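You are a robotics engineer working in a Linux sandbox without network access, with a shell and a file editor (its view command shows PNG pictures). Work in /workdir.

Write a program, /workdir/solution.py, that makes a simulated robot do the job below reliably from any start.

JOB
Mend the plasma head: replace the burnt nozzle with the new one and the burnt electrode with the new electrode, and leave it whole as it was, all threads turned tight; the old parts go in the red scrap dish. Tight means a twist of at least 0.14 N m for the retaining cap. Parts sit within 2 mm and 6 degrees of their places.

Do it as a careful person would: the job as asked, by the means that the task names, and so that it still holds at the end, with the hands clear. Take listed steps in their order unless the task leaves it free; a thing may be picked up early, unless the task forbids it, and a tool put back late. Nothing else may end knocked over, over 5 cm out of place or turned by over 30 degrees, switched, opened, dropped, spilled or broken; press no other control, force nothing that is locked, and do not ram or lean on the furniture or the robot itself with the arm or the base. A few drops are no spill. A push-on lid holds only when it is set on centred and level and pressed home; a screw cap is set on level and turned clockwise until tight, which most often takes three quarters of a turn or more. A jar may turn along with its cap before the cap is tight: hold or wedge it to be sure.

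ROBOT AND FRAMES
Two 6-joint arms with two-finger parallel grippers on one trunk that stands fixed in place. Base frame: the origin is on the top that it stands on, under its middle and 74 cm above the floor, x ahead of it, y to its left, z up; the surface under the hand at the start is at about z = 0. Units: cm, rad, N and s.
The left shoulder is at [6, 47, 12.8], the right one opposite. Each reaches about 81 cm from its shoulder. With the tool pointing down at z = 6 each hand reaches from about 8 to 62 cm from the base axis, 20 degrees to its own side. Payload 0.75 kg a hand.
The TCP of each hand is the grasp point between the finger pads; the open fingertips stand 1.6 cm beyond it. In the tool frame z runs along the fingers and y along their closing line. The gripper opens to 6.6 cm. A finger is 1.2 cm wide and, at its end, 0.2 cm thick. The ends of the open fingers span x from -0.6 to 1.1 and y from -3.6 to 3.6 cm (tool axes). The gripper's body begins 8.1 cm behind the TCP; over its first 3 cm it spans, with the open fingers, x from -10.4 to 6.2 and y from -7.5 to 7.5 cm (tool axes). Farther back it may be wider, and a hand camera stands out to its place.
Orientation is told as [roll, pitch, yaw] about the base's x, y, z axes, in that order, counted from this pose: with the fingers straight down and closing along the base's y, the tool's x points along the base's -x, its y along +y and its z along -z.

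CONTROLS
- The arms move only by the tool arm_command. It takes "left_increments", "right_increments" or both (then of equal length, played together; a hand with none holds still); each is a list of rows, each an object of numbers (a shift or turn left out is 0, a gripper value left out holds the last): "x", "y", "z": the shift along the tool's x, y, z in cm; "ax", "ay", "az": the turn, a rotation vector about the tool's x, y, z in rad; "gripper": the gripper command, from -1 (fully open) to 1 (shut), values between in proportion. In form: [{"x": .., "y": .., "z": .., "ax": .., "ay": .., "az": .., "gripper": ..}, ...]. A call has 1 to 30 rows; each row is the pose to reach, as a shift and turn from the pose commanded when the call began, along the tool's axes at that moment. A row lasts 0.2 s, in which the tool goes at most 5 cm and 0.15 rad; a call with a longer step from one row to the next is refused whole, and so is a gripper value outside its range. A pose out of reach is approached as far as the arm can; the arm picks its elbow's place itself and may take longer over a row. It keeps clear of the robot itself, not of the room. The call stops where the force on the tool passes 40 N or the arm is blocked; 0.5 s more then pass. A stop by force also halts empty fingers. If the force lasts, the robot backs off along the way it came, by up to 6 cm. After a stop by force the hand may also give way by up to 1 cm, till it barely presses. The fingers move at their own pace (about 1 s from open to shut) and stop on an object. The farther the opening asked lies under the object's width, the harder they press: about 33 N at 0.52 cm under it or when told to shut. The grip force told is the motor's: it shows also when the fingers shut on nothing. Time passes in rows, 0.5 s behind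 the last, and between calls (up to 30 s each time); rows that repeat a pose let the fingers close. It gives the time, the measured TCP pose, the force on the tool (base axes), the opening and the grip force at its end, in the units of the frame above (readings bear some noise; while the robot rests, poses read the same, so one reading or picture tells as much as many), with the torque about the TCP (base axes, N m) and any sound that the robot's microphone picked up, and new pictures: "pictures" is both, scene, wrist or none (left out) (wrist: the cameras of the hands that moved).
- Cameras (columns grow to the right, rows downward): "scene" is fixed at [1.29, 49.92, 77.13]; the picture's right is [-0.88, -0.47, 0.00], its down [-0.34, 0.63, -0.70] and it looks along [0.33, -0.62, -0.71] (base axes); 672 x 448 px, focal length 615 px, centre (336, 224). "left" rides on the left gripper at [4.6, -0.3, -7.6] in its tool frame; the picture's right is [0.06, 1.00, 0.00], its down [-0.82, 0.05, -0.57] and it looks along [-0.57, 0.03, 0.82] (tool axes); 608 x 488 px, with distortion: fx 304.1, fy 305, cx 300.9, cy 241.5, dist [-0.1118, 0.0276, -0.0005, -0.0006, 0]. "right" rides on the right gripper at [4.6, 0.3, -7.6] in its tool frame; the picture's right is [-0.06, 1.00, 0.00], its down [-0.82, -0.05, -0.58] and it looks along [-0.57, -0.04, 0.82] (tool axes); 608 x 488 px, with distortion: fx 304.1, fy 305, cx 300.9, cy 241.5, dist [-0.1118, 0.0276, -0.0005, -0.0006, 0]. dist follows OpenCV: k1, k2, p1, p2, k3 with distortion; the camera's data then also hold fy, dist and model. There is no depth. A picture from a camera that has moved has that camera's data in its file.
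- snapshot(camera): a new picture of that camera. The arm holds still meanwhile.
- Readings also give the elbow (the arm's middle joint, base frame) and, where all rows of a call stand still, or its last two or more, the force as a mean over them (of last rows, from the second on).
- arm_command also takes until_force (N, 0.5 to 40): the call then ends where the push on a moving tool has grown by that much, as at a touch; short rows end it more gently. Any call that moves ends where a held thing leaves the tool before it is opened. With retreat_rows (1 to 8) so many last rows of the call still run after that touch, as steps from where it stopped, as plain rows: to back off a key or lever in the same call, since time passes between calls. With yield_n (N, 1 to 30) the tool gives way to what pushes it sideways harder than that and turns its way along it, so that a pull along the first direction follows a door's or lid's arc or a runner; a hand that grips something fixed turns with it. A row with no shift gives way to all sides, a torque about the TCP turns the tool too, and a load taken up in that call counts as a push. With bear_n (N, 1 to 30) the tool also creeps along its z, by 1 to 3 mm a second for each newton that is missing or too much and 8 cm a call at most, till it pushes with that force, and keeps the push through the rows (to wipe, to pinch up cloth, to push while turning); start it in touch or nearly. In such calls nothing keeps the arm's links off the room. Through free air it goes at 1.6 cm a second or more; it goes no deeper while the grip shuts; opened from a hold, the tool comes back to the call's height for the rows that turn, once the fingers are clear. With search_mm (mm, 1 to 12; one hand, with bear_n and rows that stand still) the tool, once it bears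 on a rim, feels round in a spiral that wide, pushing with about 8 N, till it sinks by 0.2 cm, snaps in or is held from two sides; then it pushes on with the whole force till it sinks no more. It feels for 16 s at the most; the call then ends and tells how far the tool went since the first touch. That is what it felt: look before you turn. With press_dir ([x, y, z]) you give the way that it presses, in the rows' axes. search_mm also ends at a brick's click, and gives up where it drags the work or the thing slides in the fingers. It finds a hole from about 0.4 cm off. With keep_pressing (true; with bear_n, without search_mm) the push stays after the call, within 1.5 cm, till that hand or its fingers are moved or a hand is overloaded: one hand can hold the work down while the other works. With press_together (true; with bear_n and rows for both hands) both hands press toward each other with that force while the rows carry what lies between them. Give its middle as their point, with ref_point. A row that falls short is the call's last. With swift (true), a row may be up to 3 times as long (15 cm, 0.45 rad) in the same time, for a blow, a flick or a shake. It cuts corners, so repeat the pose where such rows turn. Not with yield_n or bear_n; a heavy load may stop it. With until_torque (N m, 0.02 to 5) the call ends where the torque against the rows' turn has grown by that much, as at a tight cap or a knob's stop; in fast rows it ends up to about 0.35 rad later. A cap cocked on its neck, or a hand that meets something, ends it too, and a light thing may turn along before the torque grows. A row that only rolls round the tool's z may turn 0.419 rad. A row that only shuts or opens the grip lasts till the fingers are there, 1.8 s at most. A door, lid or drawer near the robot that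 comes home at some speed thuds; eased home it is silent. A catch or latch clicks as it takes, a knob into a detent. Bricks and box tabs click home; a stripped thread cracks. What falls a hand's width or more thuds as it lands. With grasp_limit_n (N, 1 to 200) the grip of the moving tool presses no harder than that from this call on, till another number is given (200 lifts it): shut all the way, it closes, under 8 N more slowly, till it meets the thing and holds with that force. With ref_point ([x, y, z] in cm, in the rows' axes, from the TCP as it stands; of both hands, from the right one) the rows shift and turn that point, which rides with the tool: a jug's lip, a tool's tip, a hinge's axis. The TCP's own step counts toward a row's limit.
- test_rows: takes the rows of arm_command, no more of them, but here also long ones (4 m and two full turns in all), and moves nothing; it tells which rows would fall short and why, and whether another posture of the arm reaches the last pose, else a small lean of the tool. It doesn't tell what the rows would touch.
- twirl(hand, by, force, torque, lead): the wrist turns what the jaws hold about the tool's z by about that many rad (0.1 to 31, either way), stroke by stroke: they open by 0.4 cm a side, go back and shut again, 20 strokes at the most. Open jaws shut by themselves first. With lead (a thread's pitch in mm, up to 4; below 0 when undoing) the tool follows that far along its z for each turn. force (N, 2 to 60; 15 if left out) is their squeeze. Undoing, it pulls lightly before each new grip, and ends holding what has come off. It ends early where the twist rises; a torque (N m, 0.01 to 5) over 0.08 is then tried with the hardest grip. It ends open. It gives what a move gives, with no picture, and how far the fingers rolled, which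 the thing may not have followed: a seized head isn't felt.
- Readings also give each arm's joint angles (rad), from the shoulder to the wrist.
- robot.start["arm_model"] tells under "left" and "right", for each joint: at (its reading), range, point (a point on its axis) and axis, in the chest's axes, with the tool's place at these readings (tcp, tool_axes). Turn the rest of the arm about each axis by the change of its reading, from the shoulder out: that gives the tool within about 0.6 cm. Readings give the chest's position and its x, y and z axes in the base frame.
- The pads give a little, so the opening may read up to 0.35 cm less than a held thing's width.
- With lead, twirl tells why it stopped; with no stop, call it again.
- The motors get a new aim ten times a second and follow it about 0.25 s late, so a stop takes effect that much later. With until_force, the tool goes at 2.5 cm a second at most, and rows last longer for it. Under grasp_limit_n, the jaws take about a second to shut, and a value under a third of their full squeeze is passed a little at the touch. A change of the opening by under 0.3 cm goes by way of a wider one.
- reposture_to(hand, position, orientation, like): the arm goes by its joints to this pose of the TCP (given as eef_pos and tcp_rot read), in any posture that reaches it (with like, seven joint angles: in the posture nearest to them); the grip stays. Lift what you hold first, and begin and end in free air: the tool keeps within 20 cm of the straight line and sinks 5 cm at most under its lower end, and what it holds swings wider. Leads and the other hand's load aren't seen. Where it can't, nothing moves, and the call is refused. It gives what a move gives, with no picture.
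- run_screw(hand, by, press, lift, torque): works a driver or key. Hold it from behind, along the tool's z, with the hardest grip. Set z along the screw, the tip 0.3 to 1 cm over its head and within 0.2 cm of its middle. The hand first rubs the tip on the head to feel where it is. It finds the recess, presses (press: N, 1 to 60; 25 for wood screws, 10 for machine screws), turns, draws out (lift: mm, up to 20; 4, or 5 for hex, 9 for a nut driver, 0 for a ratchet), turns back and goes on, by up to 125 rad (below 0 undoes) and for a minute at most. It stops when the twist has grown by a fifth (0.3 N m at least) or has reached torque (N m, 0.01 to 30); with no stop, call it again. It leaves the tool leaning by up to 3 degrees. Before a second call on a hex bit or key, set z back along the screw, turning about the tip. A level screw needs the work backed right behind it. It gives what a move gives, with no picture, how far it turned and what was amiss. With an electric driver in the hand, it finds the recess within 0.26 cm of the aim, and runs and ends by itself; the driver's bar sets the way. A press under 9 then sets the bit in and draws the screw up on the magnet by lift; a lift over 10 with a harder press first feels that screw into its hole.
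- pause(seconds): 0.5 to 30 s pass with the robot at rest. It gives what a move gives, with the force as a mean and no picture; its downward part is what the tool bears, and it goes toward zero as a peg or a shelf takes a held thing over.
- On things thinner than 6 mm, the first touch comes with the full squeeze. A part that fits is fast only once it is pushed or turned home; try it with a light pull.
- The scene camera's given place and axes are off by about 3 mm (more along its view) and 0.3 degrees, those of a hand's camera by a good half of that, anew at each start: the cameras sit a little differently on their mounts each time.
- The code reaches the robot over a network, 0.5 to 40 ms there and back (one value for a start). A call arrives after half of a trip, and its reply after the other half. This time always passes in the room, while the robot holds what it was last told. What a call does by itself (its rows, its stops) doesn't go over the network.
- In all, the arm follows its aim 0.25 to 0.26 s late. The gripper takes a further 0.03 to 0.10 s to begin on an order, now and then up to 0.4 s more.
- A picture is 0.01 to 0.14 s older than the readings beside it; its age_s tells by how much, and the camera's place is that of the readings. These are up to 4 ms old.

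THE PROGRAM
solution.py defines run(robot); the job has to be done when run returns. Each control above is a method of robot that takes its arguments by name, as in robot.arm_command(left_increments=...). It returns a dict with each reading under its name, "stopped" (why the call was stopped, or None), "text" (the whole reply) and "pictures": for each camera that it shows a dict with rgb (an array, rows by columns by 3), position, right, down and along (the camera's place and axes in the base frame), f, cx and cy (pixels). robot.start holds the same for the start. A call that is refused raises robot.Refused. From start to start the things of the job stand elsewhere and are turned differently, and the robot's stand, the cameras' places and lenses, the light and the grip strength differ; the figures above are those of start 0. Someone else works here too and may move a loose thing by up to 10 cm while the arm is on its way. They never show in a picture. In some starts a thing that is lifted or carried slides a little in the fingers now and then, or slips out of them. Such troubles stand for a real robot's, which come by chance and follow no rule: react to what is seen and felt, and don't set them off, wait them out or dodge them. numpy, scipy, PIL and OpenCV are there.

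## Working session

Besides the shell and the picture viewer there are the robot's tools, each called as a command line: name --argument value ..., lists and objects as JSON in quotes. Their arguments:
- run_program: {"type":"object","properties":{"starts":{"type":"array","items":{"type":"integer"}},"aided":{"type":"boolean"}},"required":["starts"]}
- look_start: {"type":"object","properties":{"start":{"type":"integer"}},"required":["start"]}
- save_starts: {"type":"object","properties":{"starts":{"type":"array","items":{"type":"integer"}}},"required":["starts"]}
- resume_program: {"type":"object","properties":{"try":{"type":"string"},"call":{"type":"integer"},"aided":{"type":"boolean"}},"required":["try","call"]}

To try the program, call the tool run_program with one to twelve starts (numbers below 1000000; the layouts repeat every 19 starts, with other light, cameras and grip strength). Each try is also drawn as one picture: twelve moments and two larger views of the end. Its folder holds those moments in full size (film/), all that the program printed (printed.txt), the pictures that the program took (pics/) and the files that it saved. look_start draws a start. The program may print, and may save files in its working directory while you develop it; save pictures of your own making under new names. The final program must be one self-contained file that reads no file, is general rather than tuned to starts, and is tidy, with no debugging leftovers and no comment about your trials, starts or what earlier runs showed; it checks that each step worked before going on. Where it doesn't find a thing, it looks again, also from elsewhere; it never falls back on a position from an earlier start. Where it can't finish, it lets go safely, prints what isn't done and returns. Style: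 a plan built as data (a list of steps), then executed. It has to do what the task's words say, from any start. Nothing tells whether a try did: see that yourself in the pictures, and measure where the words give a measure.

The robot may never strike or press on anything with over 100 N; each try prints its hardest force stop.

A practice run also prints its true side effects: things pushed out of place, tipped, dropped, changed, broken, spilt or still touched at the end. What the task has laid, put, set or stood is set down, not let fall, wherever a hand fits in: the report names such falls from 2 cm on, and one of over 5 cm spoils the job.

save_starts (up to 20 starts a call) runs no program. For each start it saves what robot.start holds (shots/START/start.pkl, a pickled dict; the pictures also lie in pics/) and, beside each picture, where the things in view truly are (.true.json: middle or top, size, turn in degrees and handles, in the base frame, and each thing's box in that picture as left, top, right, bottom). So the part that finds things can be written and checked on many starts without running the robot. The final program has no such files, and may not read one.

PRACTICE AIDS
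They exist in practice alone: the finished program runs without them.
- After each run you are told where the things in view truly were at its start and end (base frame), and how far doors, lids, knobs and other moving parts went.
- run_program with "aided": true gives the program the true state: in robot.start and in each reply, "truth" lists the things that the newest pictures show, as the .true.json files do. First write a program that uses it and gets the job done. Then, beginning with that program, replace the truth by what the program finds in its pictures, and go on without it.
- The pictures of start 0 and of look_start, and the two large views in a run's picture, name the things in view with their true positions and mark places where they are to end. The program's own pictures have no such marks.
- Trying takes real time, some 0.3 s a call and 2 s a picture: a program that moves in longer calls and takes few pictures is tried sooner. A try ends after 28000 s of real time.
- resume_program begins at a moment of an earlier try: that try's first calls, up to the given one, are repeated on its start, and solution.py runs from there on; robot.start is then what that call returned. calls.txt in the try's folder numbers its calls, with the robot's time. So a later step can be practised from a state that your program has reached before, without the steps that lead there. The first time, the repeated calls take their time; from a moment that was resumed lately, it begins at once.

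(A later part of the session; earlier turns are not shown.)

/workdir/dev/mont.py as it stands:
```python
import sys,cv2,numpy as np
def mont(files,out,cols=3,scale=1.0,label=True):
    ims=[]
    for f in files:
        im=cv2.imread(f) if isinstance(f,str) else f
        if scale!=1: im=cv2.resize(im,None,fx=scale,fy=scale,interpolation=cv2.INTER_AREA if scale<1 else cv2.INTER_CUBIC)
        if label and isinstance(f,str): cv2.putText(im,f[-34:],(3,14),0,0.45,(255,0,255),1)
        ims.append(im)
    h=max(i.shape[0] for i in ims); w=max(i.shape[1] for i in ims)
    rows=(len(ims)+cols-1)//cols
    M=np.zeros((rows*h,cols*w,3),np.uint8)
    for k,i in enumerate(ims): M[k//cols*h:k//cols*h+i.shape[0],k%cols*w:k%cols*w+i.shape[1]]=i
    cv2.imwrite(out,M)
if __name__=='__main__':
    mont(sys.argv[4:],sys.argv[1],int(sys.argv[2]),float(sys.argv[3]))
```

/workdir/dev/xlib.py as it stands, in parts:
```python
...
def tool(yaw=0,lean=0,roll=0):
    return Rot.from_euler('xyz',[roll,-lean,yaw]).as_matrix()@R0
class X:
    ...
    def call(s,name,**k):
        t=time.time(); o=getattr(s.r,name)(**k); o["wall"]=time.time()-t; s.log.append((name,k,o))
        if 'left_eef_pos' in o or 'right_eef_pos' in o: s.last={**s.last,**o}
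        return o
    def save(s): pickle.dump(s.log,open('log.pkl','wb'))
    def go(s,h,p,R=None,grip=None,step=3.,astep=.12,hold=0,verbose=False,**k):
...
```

View /workdir/start0/pics/000_scene.png

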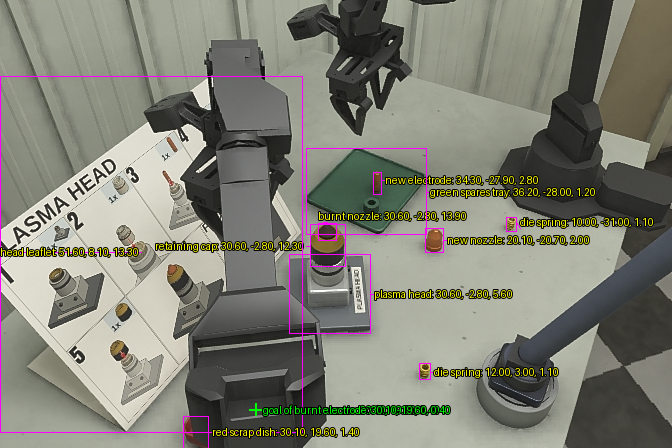

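```bash
cd /workdir && cat dev/e2.py && python3 dev/mont.py view/a.png 4 0.75 runs/006_start0/pics/*_right.png runs/006_start0/pics/083_left.png runs/006_start0/pics/104_left.png && python3 dev/mont.py view/b.png 4 0.75 runs/007_start0/pics/*.png; ls runs/007_start0/pics; cat shots/0/pics/000_scene.true.json | python3 -c "
import json,sys
for t in json.load(sys.stdin)['things']: print(t)"
```

```text
def run(robot):
    x=X(robot)
    H=np.array([30.6,-2.8,0])
    try:
        az=np.arctan2(H[1]+47,H[0]-6)
        u=np.array([np.cos(az),np.sin(az),0]); v=np.array([-u[1],u[0],0])
        x.cmd['right']=(np.array([30.35,-2.45,15]),tool(az,0))
        G=np.array([30.3,-2.5,0])
        x.go('right',G+[0,0,14.8],hold=2)
        x.go('right',G+[0,0,14.8],grip=1,hold=3,grasp_limit_n=15,pictures='wrist'); x.tr('burnt','swirl')
        for z in (16.5,18,21):
            x.go('right',G+[0,0,z],step=.5); x.tr('burnt','swirl')
        x.call('snapshot',camera='right');o=x.call('snapshot',camera='left'); print(o['truth'])
        x.go('right',[24,-18,21]); x.go('right',[24,-16,5]); x.go('right',[24,-16,2.0],step=.4,pictures='wrist'); x.tr('burnt')
        x.go('right',[24,-16,2.0],grip=-.3,hold=2); x.tr('burnt')
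        x.go('right',[24,-16,9],pictures='wrist'); x.tr('burnt')
        x.go('right',[24,-18,21])
        x.go('right',H+[0,0,17]-3*u,tool(az,0.4),pictures='wrist'); x.tr('burnt','swirl','electrode')
        x.go('right',H+[0,0,12]-3*u,tool(az,0.8),pictures='wrist')
        x.go('right',H+[0,0,18]-3*u,tool(az,0.4))
        x.go('right',G+[0,0,18],tool(az,0),pictures='wrist',hold=3)
        x.go('right',G+[0,0,14.8],grip=0,pictures='wrist',hold=3,step=1)
        x.call('snapshot',camera='left')
        x.go('right',G+[0,0,14.8],grip=1,hold=3,grasp_limit_n=15,pictures='wrist'); x.tr('burnt','swirl')
        for z in (16.5,18,21):
            x.go('right',G+[0,0,z],step=.5); x.tr('burnt','swirl')
        x.call('snapshot',camera='right');o=x.call('snapshot',camera='left')
        x.go('right',G+[0,0,18]-2*u,pictures='wrist')
        x.go('right',G+[0,0,17]+3*u,pictures='wrist')
        x.go('right',G+[0,0,17.5]-0*u,tool(az,0.4),pictures='wrist')
        x.go('right',G+[0,0,17.5]-3*u,tool(az,0.4),pictures='wrist')
        x.go('right',G+[0,0,14]-4*u,tool(az,0.8),pictures='wrist')
    finally:
        x.save()
106_left.json
106_left.png
109_right.json
109_right.png
114_right.json
114_right.png
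115_left.json
115_left.png
118_right.json
118_right.png
121_right.json
121_right.png
123_right.json
123_right.png
124_right.json
124_right.png
127_right.json
127_right.png
128_right.json
128_right.png
129_left.json
129_left.png
130_right.json
130_right.png
135_right.json
135_right.png
136_left.json
136_left.png
137_right.json
137_right.png
138_right.json
138_right.png
139_right.json
139_right.png
141_right.json
141_right.png
142_right.json
142_right.png
{'name': 'plasma head', 'centre': [30.6, -2.8, 5.6], 'size': [14.0, 12.0, 11.2], 'yaw': -59.0, 'tilt': 0, 'foot_top_z': [0.0, 11.2], 'box': [289, 254, 370, 333]}
{'name': 'new electrode', 'centre': [34.3, -27.9, 2.8], 'size': [1.3, 1.3, 4.6], 'yaw': -148.0, 'tilt': 0, 'foot_top_z': [0.5, 5.1], 'box': [373, 172, 381, 194]}
{'name': 'new nozzle', 'centre': [20.1, -20.7, 2.0], 'size': [3.0, 3.0, 4.0], 'yaw': 42.0, 'tilt': 0, 'foot_top_z': [0.0, 4.0], 'box': [425, 228, 443, 252]}
{'name': 'retaining cap', 'centre': [30.6, -2.8, 12.3], 'size': [4.9, 4.9, 4.4], 'yaw': -59.0, 'tilt': 0, 'foot_top_z': [10.1, 14.5], 'box': [310, 224, 345, 266]}
{'name': 'burnt nozzle', 'centre': [30.6, -2.8, 13.9], 'size': [3.0, 3.0, 4.0], 'yaw': -59.0, 'tilt': 0, 'foot_top_z': [11.9, 15.9], 'box': [318, 223, 336, 240]}
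{'name': 'red scrap dish', 'top': [30.1, 19.6, 0.4], 'size': [11.6, 11.6], 'yaw': -83.0}
{'name': 'head leaflet', 'centre': [51.6, 8.1, 13.3], 'size': [42.0, 19.3, 26.5], 'yaw': -92.0, 'tilt': 0, 'foot_top_z': [0.0, 26.5], 'box': [0, 76, 302, 432]}
{'name': 'red scrap dish', 'centre': [30.1, 19.6, 1.4], 'size': [13.0, 13.0, 2.8], 'yaw': -83.0, 'tilt': 0, 'foot_top_z': [0.0, 2.8], 'box': [183, 416, 208, 448]}
{'name': 'green spares tray', 'centre': [36.2, -28.0, 1.2], 'size': [18.0, 16.0, 2.3], 'yaw': -94.0, 'tilt': 0, 'foot_top_z': [0.0, 2.3], 'box': [306, 148, 426, 234]}
{'name': 'die spring', 'centre': [12.0, 3.0, 1.1], 'size': [1.4, 1.4, 2.2], 'yaw': -85.0, 'tilt': 0, 'foot_top_z': [0.0, 2.2], 'box': [419, 363, 430, 379]}
{'name': 'die spring', 'centre': [10.0, -31.0, 1.1], 'size': [1.4, 1.4, 2.2], 'yaw': -99.0, 'tilt': 0, 'foot_top_z': [0.0, 2.2], 'box': [506, 217, 516, 231]}
{'name': 'insulating bush', 'centre': [22.0, 39.0, 1.3], 'size': [5.0, 5.0, 2.6], 'yaw': -94.0, 'tilt': 0, 'foot_top_z': [0.0, 2.6]}
```

View /workdir/view/b.png

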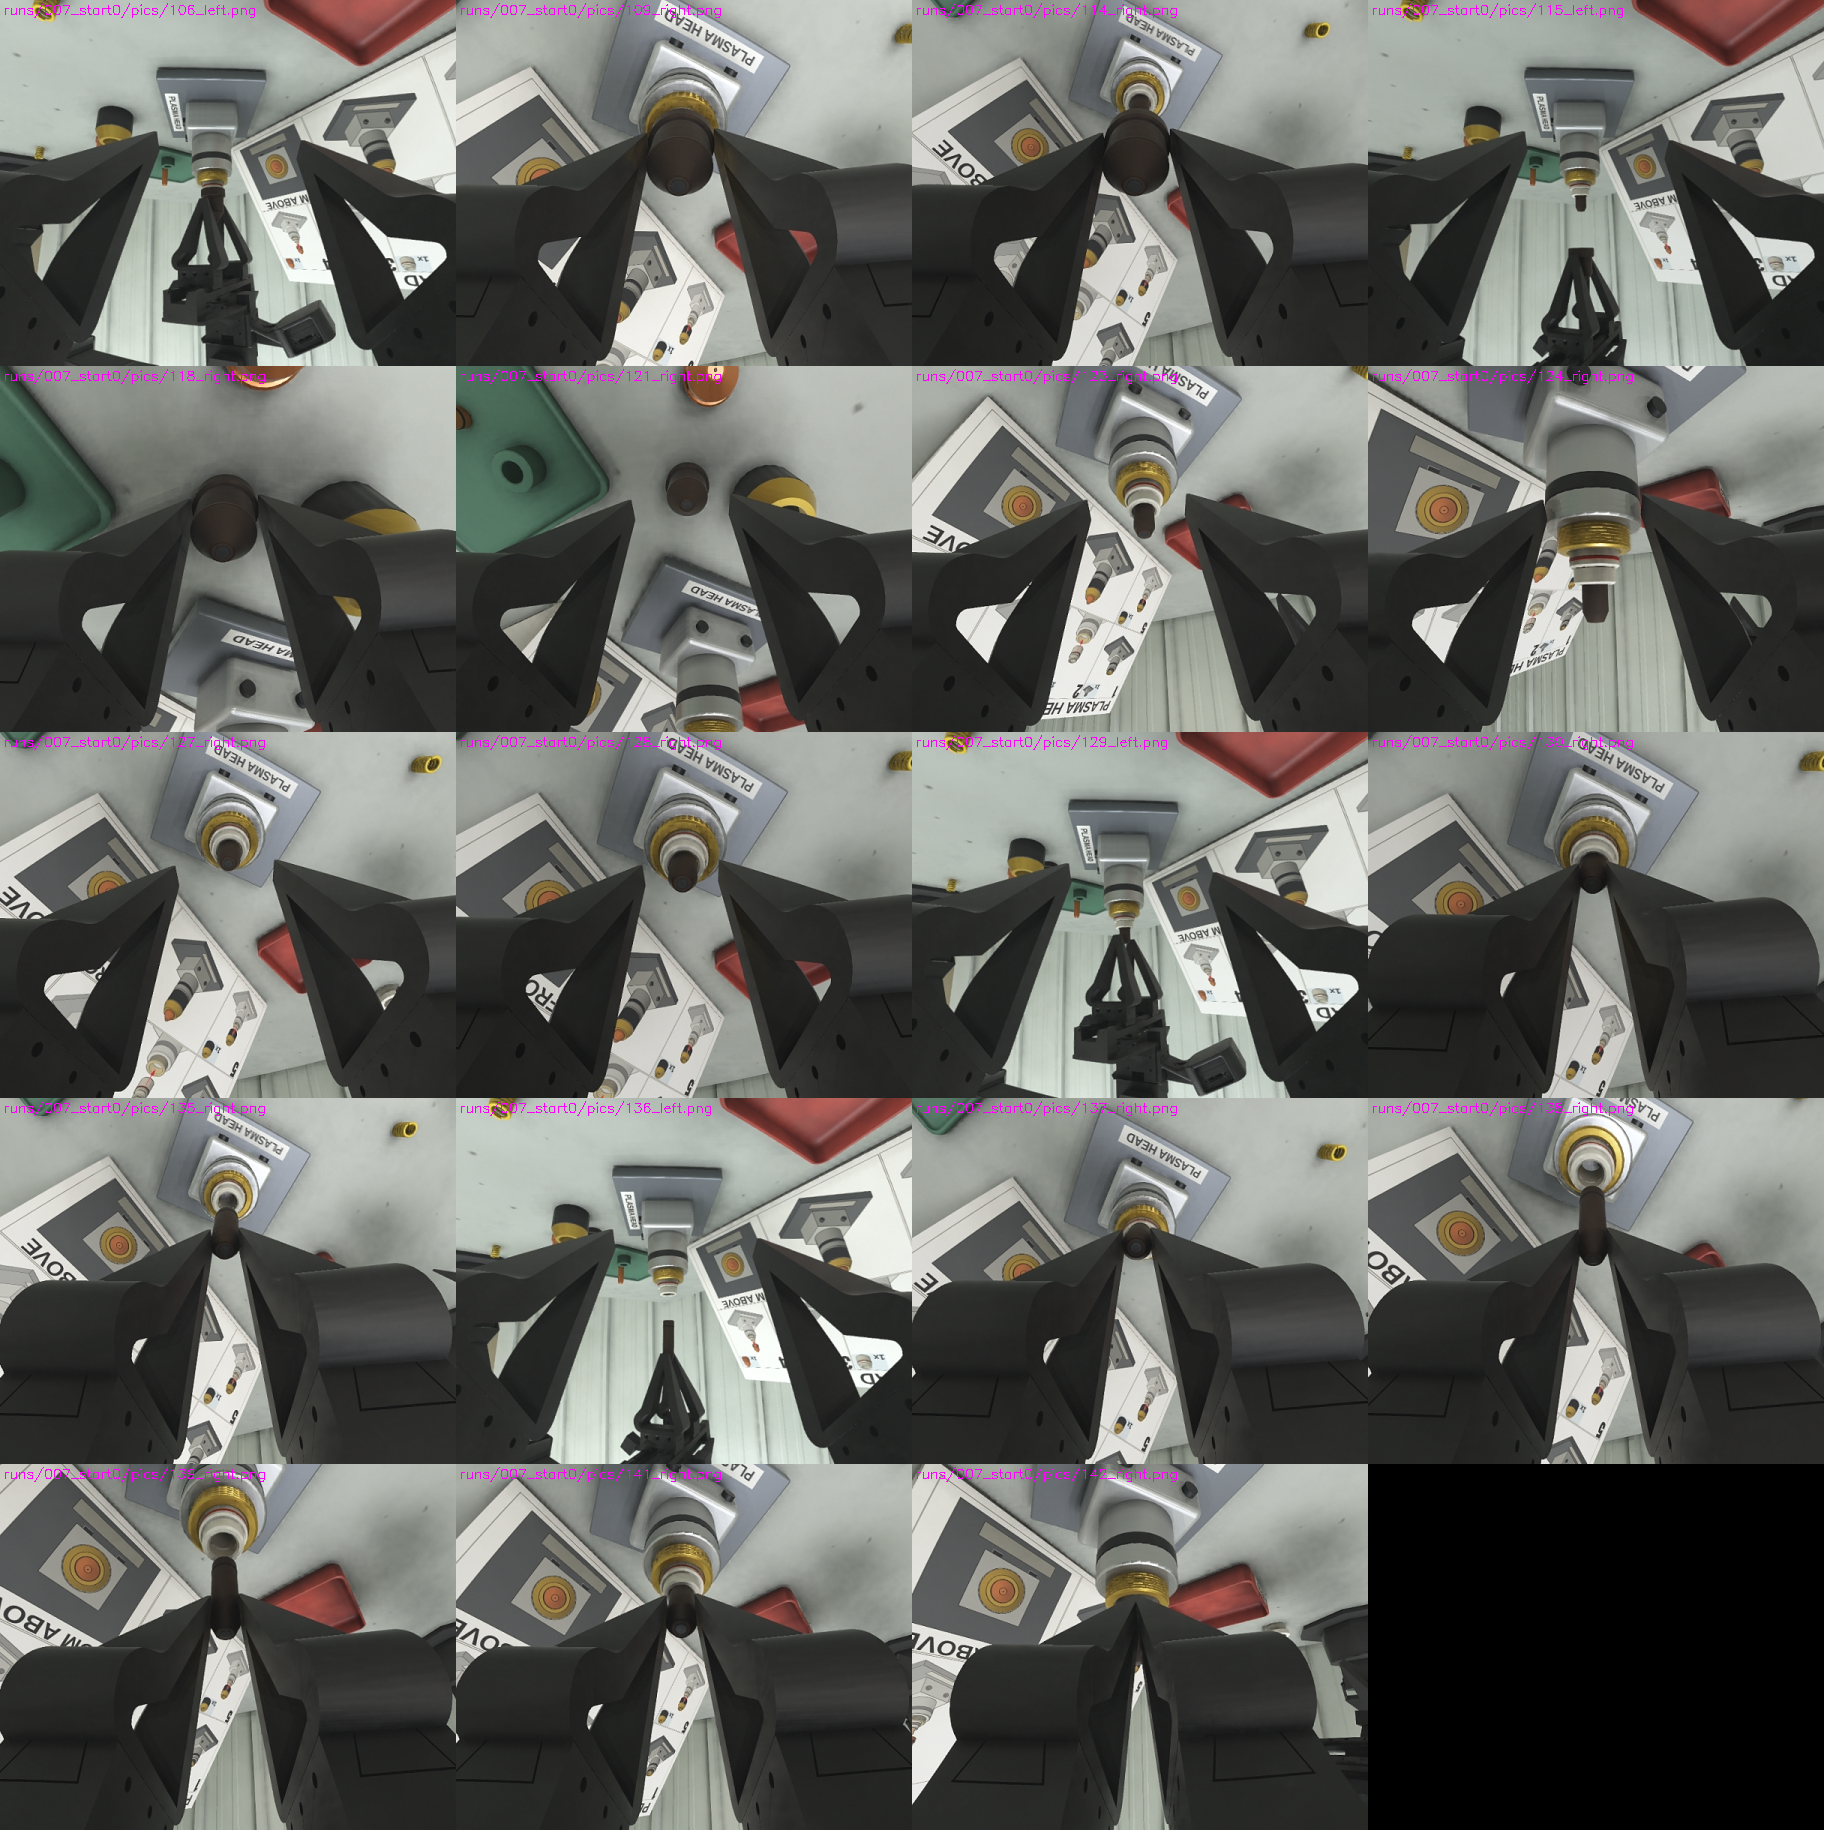

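```bash
cd /workdir && ls view
```

```text
a.png
b.png
c.png
```

```bash
cd /workdir && python3 - <<'E'
import pickle,numpy as np,json
np.set_printoptions(suppress=True,linewidth=200,precision=3)
s=pickle.load(open('shots/0/start.pkl','rb'))
print(s.keys())
for h in('left','right'):
    m=s['arm_model'][h]
    for k,v in m.items(): print(h,k,v)
for i in range(19):
    T={t['name']:t for f in ('scene','left','right') for t in json.load(open(f'shots/{i}/pics/000_{f}.true.json'))['things'] if 'centre' in t}
    g=lambda n:(T[n]['centre'][:2]+[T[n]['yaw']] if n in T else None)
    s=pickle.load(open(f'shots/{i}/start.pkl','rb'))
    print(i,'H',g('plasma head'),'E',g('new electrode'),'N',g('new nozzle'),'D',g('red scrap dish'),'T',g('green spares tray'),'L',g('head leaflet'),'cam',np.round(s['pictures']['scene']['position']), s['chest position'])
E
cat runs/007_start0/printed.txt | head -70
```

```text
dict_keys(['stopped', 'text', 'clock', 'left_eef_pos', 'left_tcp_rot', 'left_wrist_force', 'left_ft_torque', 'left_gripper_width', 'left_finger_force', 'left_joint angles', 'left_elbow', 'right_eef_pos', 'right_tcp_rot', 'right_wrist_force', 'right_ft_torque', 'right_gripper_width', 'right_finger_force', 'right_joint angles', 'right_elbow', 'chest position', 'chest axes', 'pictures', 'arm_model'])
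left at [0.93497, 0.50859, 0.0, 0.73635, 0.00105, 1.91288, 0.93375]
left range [[-3.05433, 3.05433], [-1.81514, 1.22173], [0.0, 0.0], [0.03491, 3.10669], [-3.05433, 3.05433], [-1.8326, 2.19911], [-3.05433, 3.05433]]
left point [[6.0, 47.0, -4.8], [6.0, 47.0, 0.0], [6.0, 47.0, 0.0], [17.76, 31.06, 23.31], [29.01, 15.82, 29.71], [34.64, 8.2, 32.91], [34.53, 8.33, 22.44]]
left axis [[0.0, 0.0, -1.0], [0.8046, 0.5938, 0.0], [0.0, 0.0, 0.0], [0.8046, 0.5938, 0.0], [-0.5626, 0.7622, -0.3202], [0.8048, 0.5936, -0.0009], [0.0103, -0.0124, 0.9999]]
left slides [False, False, False, False, False, False, False]
left tcp [34.44, 8.44, 12.94]
left tool_axes [[-1.0, 0.0006, 0.0095], [0.0008, 0.9999, 0.0124], [-0.0095, 0.0124, -0.9999]]
right at [0.8779, 0.14748, 0.0, 1.27898, -0.00035, 1.727, 0.87581]
right range [[-3.05433, 3.05433], [-1.81514, 1.22173], [0.0, 0.0], [0.03491, 3.10669], [-3.05433, 3.05433], [-1.8326, 2.19911], [-3.05433, 3.05433]]
right point [[6.0, -47.0, -4.8], [6.0, -47.0, 0.0], [6.0, -47.0, 0.0], [12.58, -39.07, 28.8], [25.22, -23.85, 31.68], [31.55, -16.23, 33.12], [31.47, -16.33, 22.64]]
right axis [[0.0, 0.0, 1.0], [-0.7694, 0.6388, 0.0], [0.0, 0.0, 0.0], [-0.7694, 0.6388, 0.0], [0.6322, 0.7614, 0.1438], [-0.7693, 0.6388, -0.0003], [-0.0074, -0.0093, -0.9999]]
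right slides [False, False, False, False, False, False, False]
right tcp [31.41, -16.42, 13.14]
right tool_axes [[-1.0, -0.0012, 0.0066], [-0.0013, 1.0, -0.0093], [-0.0066, -0.0093, -0.9999]]
0 H [30.6, -2.8, -59.0] E [34.3, -27.9, -148.0] N [20.1, -20.7, 42.0] D [30.1, 19.6, -83.0] T [36.2, -28.0, -94.0] L [51.6, 8.1, -92.0] cam [ 1. 50. 77.] [0.0, -0.01, 12.8]
1 H [36.8, 7.8, -86.0] E [21.7, -26.0, 176.0] N [15.5, -23.2, -142.0] D [28.5, 27.7, -63.0] T [33.9, -13.4, -91.0] L [59.4, 10.9, -86.0] cam [  7.  -1. 105.] [0.01, 0.01, 12.8]
2 H [25.9, 4.6, -94.0] E [10.7, -10.7, 169.0] N [31.3, -21.0, -85.0] D [25.6, 29.4, -80.0] T [33.2, -15.3, -95.0] L [56.5, 16.8, -96.0] cam [-16.  56.  86.] [0.01, 0.0, 12.8]
3 H [35.9, 8.3, -121.0] E [13.8, -22.7, -17.0] N [14.0, 8.3, 67.0] D [36.5, 30.3, -86.0] T [38.2, -16.1, -109.0] L [61.0, 7.0, -90.0] cam [-42. -70. 150.] [0.0, 0.02, 12.8]
4 H [33.8, 10.4, -103.0] E [38.4, -20.7, 72.0] N [9.0, -8.3, -101.0] D [31.6, 27.5, -99.0] T [34.0, -16.2, -120.0] L [60.7, 10.7, -91.0] cam [-37. -62.  84.] [-0.01, 0.0, 12.81]
5 H [35.6, -0.6, -62.0] E [20.1, -10.4, -133.0] N [29.6, -22.8, -17.0] D [25.2, 19.2, -81.0] T [25.8, -26.5, -61.0] L [59.0, -0.5, -89.0] cam [-12. -43.  79.] [0.01, -0.01, 12.81]
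6 H [40.6, 11.0, -79.0] E [20.1, -8.0, -51.0] N [31.0, -29.9, -94.0] D [24.3, 13.4, -4.0] T [34.4, -13.0, -81.0] L [59.6, 4.7, -88.0] cam [  9.  -1. 104.] [-0.01, -0.02, 12.79]
7 H [35.4, 7.9, -146.0] E [37.8, -17.2, 6.0] N [28.1, -18.5, -138.0] D [24.0, 27.0, -95.0] T [34.9, -14.4, -122.0] L [59.6, 14.5, -89.0] cam [ 5. 20. 96.] [-0.01, 0.02, 12.81]
8 H [37.9, -2.5, -96.0] E [26.6, -17.8, 123.0] N [25.7, -31.2, -88.0] D [28.7, 21.2, -99.0] T [24.2, -26.4, -61.0] L [60.1, -5.4, -85.0] cam [-21. -59. 111.] [-0.0, -0.0, 12.8]
9 H [24.2, -1.7, -73.0] E [27.0, -28.4, -28.0] N [37.6, -23.3, -71.0] D [33.8, 21.3, -116.0] T [34.1, -27.8, -115.0] L [59.0, -2.6, -93.0] cam [ 7. 17. 97.] [-0.0, 0.01, 12.8]
10 H [31.9, -0.8, -90.0] E [35.6, -22.8, 7.0] N [32.5, -17.1, 121.0] D [25.4, 21.2, -74.0] T [31.8, -23.8, -80.0] L [57.4, -10.4, -76.0] cam [-13.  39.  80.] [-0.01, -0.01, 12.8]
11 H [33.8, -1.0, -115.0] E [39.1, -29.4, -7.0] N [20.3, -21.0, 12.0] D [25.9, 21.1, -91.0] T [33.3, -27.0, -80.0] L [58.5, -3.7, -94.0] cam [-2. 40. 82.] [-0.01, -0.0, 12.8]
12 H [38.1, -0.9, -58.0] E [32.2, -24.0, -173.0] N [24.7, 0.5, 24.0] D [25.9, 18.6, -110.0] T [35.2, -25.0, -94.0] L [58.3, -4.8, -90.0] cam [-20. -53. 108.] [0.0, 0.02, 12.8]
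13 H [39.0, 7.4, -41.0] E [34.5, -20.4, -148.0] N [16.7, -8.2, 0.0] D [26.8, 26.3, -84.0] T [28.7, -17.8, -86.0] L [60.0, 10.2, -91.0] cam [-19. -56.  34.] [0.0, 0.01, 12.78]
14 H [39.7, 8.3, -98.0] E [15.5, 4.1, 18.0] N [31.9, -26.3, -167.0] D [25.3, 26.5, -81.0] T [34.3, -11.3, -89.0] L [60.3, 8.7, -92.0] cam [-26. -55.  63.] [-0.01, -0.0, 12.8]
15 H [20.7, 1.5, -88.0] E [28.0, -12.7, 83.0] N [33.2, -12.9, -102.0] D [28.4, 17.8, -85.0] T [37.6, -28.1, -63.0] L [55.0, 7.7, -101.0] cam [-19. -50.  65.] [0.0, 0.02, 12.8]
16 H [30.1, 9.7, -96.0] E [30.7, -21.3, 51.0] N [13.3, 8.2, 20.0] D [35.6, 30.9, -75.0] T [27.6, -18.0, -77.0] L [56.4, 6.2, -87.0] cam [-18. -57.  81.] [-0.0, 0.01, 12.81]
17 H [35.6, -1.2, -48.0] E [14.5, -10.9, -1.0] N [27.9, -26.8, -118.0] D [31.1, 20.5, -98.0] T [34.5, -25.3, -124.0] L [61.5, -4.4, -88.0] cam [ -18. -128.  110.] [-0.0, -0.0, 12.81]
18 H [21.9, 7.1, -74.0] E [32.1, -13.0, 67.0] N [27.4, -27.7, 169.0] D [27.3, 30.0, -81.0] T [26.9, -17.2, -86.0] L [61.0, 18.7, -87.0] cam [ -5.   2. 139.] [0.01, -0.02, 12.8]
right t 106.3 cmd [30.3 -2.5 14.8] err [ 0.1   0.15 -0.1 ] rot [-0.49 -0.06  0.01] F [3.8, 6.9, 3.5] w 4.27 None
right t 108.4 cmd [30.3 -2.5 14.8] err [ 0.01  0.06 -0.51] rot [-0.66  0.23  0.  ] F [-2.9, -4.4, -0.1] w 2.88 None
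    [('swirl ring', [30.5, -2.9, 11.4], -58.0, 0), ('burnt nozzle', [30.5, -2.9, 14.0], -58.0, 1)]
right t 109.8 cmd [30.3 -2.5 16.5] err [ 0.    0.09 -0.61] rot [-0.56  0.18  0.  ] F [-4.7, -8.1, -5.1] w 2.88 None
    [('swirl ring', [30.5, -2.9, 11.4], -58.0, 0), ('burnt nozzle', [30.5, -2.9, 15.6], -58.0, 1)]
right t 110.9 cmd [30.3 -2.5 18. ] err [ 0.03  0.08 -0.26] rot [-0.21 -0.02  0.  ] F [-6.0, -10.9, -6.5] w 2.88 None
    [('swirl ring', [30.5, -2.9, 11.4], -58.0, 0), ('burnt nozzle', [30.5, -2.9, 17.4], -58.0, 1)]
right t 112.6 cmd [30.3 -2.5 21. ] err [-0.02  0.    0.12] rot [ 0.14 -0.21  0.  ] F [-7.5, -13.3, -7.7] w 2.88 None
    [('swirl ring', [30.5, -2.9, 11.4], -58.0, 0), ('burnt nozzle', [30.5, -2.9, 20.8], -58.0, 1)]
[{'name': 'plasma head', 'centre': [30.6, -2.8, 5.6], 'size': [14.0, 12.0, 11.2], 'yaw': -58.0, 'tilt': 0, 'foot_top_z': [0.0, 11.2]}, {'name': 'swirl ring', 'centre': [30.5, -2.9, 11.4], 'size': [2.5, 2.5, 2.8], 'yaw': -58.0, 'tilt': 0, 'foot_top_z': [10.0, 12.8]}, {'name': 'new electrode', 'centre': [34.3, -27.9, 2.8], 'size': [1.3, 1.3, 4.6], 'yaw': -148.0, 'tilt': 0, 'foot_top_z': [0.5, 5.1]}, {'name': 'new nozzle', 'centre': [20.1, -20.7, 2.0], 'size': [3.0, 3.0, 4.0], 'yaw': 42.0, 'tilt': 0, 'foot_top_z': [0.0, 4.0]}, {'name': 'retaining cap', 'centre': [20.2, -12.1, 2.2], 'size': [4.9, 4.9, 4.4], 'yaw': -23.0, 'tilt': 0, 'foot_top_z': [0.0, 4.4]}, {'name': 'burnt nozzle', 'centre': [30.5, -2.9, 20.8], 'size': [3.0, 3.0, 4.0], 'yaw': -58.0, 'tilt': 1, 'foot_top_z': [18.7, 22.8]}, {'name': 'burnt electrode', 'centre': [30.6, -2.8, 12.3], 'size': [1.3, 1.3, 4.6], 'yaw': -58.0, 'tilt': 0, 'foot_top_z': [10.0, 14.6]}, {'name': 'red scrap dish', 'top': [30.1, 19.6, 0.4], 'size': [11.6, 11.6], 'yaw': -83.0}, {'name': 'red scrap dish', 'centre':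 [30.1, 19.6, 1.4], 'size': [13.0, 13.0, 2.8], 'yaw': -83.0, 'tilt': 0, 'foot_top_z': [0.0, 2.8]}, {'name': 'die spring', 'centre': [12.0, 3.0, 1.1], 'size': [1.4, 1.4, 2.2], 'yaw': -85.0, 'tilt': 0, 'foot_top_z': [0.0, 2.2]}, {'name': 'head leaflet', 'centre': [51.6, 8.1, 13.3], 'size': [42.0, 19.3, 26.5], 'yaw': -92.0, 'tilt': 0, 'foot_top_z': [0.0, 26.5]}, {'name': 'green spares tray', 'centre': [36.2, -28.0, 1.2], 'size': [18.0, 16.0, 2.3], 'yaw': -94.0, 'tilt': 0, 'foot_top_z': [0.0, 2.3]}, {'name': 'die spring', 'centre': [10.0, -31.0, 1.1], 'size': [1.4, 1.4, 2.2], 'yaw': -99.0, 'tilt': 0, 'foot_top_z': [0.0, 2.2]}]
right t 114.3 cmd [ 24. -18.  21.] err [ 0.05  0.48 -0.48] rot [-0.76  0.29  0.  ] F [4.1, 8.3, 1.8] w 2.88 None
right t 116.1 cmd [ 24. -16.   5.] err [0.37 0.08 0.74] rot [ 0.65 -0.49  0.12] F [0.5, 1.0, 3.3] w 2.88 None
right t 118.2 cmd [ 24. -16.   2.] err [0.28 0.18 0.55] rot [ 0.65 -0.49  0.12] F [1.9, 1.1, 3.2] w 2.88 None
    [('burnt nozzle', [24.5, -16.3, 2.2], -57.0, 2), ('burnt electrode', [30.6, -2.8, 12.3], -58.0, 0)]
right t 119.9 cmd [ 24. -16.   2.] err [0.28 0.17 0.55] rot [ 0.65 -0.49  0.12] F [0.1, 0.2, 0.8] w 4.3 None
    [('burnt nozzle', [24.5, -16.0, 2.0], -56.0, 0), ('burnt electrode', [30.6, -2.8, 12.3], -58.0, 0)]
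right t 121.0 cmd [ 24. -16.   9.] err [ 0.03 -0.32 -0.89] rot [-1.09  0.28  0.12] F [0.0, 0.0, -4.6] w 4.3 None
    [('burnt nozzle', [24.5, -16.0, 2.0], -56.0, 0), ('burnt electrode', [30.6, -2.8, 12.3], -58.0, 0)]
right t 122.6 cmd [ 24. -18.  21.] err [ 0.01  0.19 -0.71] rot [-1.09  0.28  0.12] F [-0.4, 2.1, -4.0] w 4.3 None
right t 124.1 cmd [29.14 -5.42 17.  ] err [-0.4  -0.51  0.37] rot [-0.25  0.02 -0.15] F [-4.5, -8.4, -2.3] w 4.3 None
    [('swirl ring', [30.5, -2.9, 11.4], -58.0, 0), ('new electrode', [34.3, -27.9, 2.8], -148.0, 0), ('burnt nozzle', [24.5, -16.0, 2.0], -56.0, 0), ('burnt electrode', [30.6, -2.8, 12.3], -58.0, 0)]
right t 125.4 cmd [29.14 -5.42 12.  ] err [-0.01  0.1  -0.83] rot [-1.43  0.38 -0.19] F [4.6, 8.8, -1.7] w 4.3 None
right t 126.9 cmd [29.14 -5.42 18.  ] err [-0.26 -0.16  0.34] rot [ 0.22 -0.19 -0.02] F [-5.8, -8.4, -2.9] w 4.3 None
right t 128.8 cmd [30.3 -2.5 18. ] err [ 0.03 -0.13  0.27] rot [-0.04 -0.31  0.12] F [-7.4, -13.2, -5.2] w 4.3 None
right t 130.7 cmd [30.3 -2.5 14.8] err [0.14 0.11 0.64] rot [ 0.11 -0.39  0.12] F [1.3, 1.9, 4.1] w 3.34 None
right t 133.6 cmd [30.3 -2.5 14.8] err [0.09 0.13 0.52] rot [ 0.19 -0.24  0.06] F [-0.3, 0.5, 4.1] w 1.19 None
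    [('swirl ring', [30.5, -2.9, 11.4], -58.0, 0), ('burnt nozzle', [24.5, -16.0, 2.0], -56.0, 0), ('burnt electrode', [30.6, -2.8, 12.3], -58.0, 0)]
right t 135.0 cmd [30.3 -2.5 16.5] err [-0.03 -0.02 -0.2 ] rot [-0.36  0.07  0.12] F [-5.7, -10.0, -5.2] w 1.18 None
    [('swirl ring', [30.5, -2.9, 11.4], -58.0, 1), ('burnt nozzle', [24.5, -16.0, 2.0], -56.0, 0), ('burnt electrode', [30.5, -3.0, 13.3], -59.0, 2)]
right t 136.1 cmd [30.3 -2.5 18. ] err [-0.04 -0.07 -0.01] rot [-0.16 -0.04  0.12] F [-6.8, -11.4, -5.7] w 1.18 None
    [('swirl ring', [30.5, -2.9, 11.4], -58.0, 0), ('burnt nozzle', [24.5, -16.0, 2.0], -56.0, 0), ('burnt electrode', [30.5, -3.0, 15.0], -59.0, 2)]
right t 137.8 cmd [30.3 -2.5 21. ] err [-0.03 -0.07  0.2 ] rot [ 0.14 -0.21  0.06] F [-8.1, -15.0, -7.0] w 1.18 None
    [('swirl ring', [30.5, -2.9, 11.4], -58.0, 0), ('burnt nozzle', [24.5, -16.0, 2.0], -56.0, 0), ('burnt electrode', [30.5, -3.0, 18.2], -59.0, 2)]
right t 138.8 cmd [29.33 -4.25 18.  ] err [ 0.11  0.21 -0.12] rot [-0.41  0.09  0.06] F [4.8, 9.9, 8.5] w 1.19 None
right t 139.7 cmd [31.76  0.12 17.  ] err [-0.09 -0.13  0.59] rot [ 0.65 -0.49  0.12] F [-6.5, -13.1, -1.0] w 1.23 None
right t 141.0 cmd [30.3 -2.5 17.5] err [0.21 0.31 0.15] rot [ 0.3  -0.41  0.09] F [5.5, 8.9, 7.5] w 1.2 None
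right t 141.7 cmd [28.84 -5.12 17.5 ] err [ 0.34  0.62 -0.77] rot [-0.3  -0.07  0.09] F [10.4, 16.8, 1.0] w 1.21 None
right t 143.2 cmd [28.35 -6.   14.  ] err [0.21 0.09 0.4 ] rot [-6.75  3.31 -0.17] F [-2.8, -6.3, -1.4] w 0.0 stopped in row 4 (right hand): the held thing left the tool; the commanded pose is now the measured one
```

```bash
cd /workdir && cat > dev/e3.py <<'E'
def run(robot):
    x=X(robot)
    T={t['name']:t for t in robot.start['truth'] if 'centre' in t}
    H=np.array(T['plasma head']['centre'])*[1,1,0]
    SH={'left':np.array([6,47,0.]),'right':np.array([6,-47,0.])}
    try:
        x.go('right',[25,-35,26],tool(0,0)); x.go('left',[25,35,26],tool(0,0),pictures='both')
        near=min(SH,key=lambda h:np.linalg.norm(H-SH[h])); far='left' if near=='right' else 'right'
        h=near
        d=H-SH[h]; az=np.arctan2(d[1],d[0]); u=d/np.linalg.norm(d); v=np.array([-u[1],u[0],0])
        P=H+[0,0,19.5]
        x.go(h,P+[0,0,3],tool(az,0.1)); x.go(h,P,tool(az,0),pictures='wrist')
        for i in range(6):
            o=x.call('pause',seconds=.5 if i<3 else 2); print('pause',o['clock'],np.round(np.array(o[h+'_eef_pos'])-P,2))
        for ax in (u,v,np.array([0,0,1.])):
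            print('axis',ax)
            for k in [1,2,3,4,5,6,5,4,3,2,1,0]:
                x.go(h,P+ax*k*.12)
        for r in (-1.4,1.4,0):
            x.go(h,P,tool(az+r,0),pictures='wrist',astep=.14)
        for l,b in ((.35,1),(.7,3)):
            x.go(h,P-b*u,tool(az,l),pictures='wrist')
        x.go(h,P+[0,0,6]-5*u,tool(az,0.1),pictures='wrist')
        for g in (-1,-.5,0,.5,1):
            x.go(h,P+[0,0,6]-5*u,tool(az,0.1),grip=g,hold=3,pictures='wrist')
        x.go(h,[25,np.sign(SH[h][1])*35,26],tool(0,0),grip=-1)
        h=far
        d=H-SH[h]; az=np.arctan2(d[1],d[0]); u=d/np.linalg.norm(d)
        x.go(h,P+[0,0,4]-6*u,tool(az,.6),pictures='wrist')
        x.go(h,P-1*u,tool(az,.75),pictures='wrist')
        x.go(h,P-6*u,tool(az,.45),pictures='wrist')
        x.go(h,P-8*u-[0,0,5],tool(az,.75),pictures='wrist')
    finally:
        x.save()
E
cat dev/xlib.py dev/e3.py > solution.py
```

```text
(no output)
```

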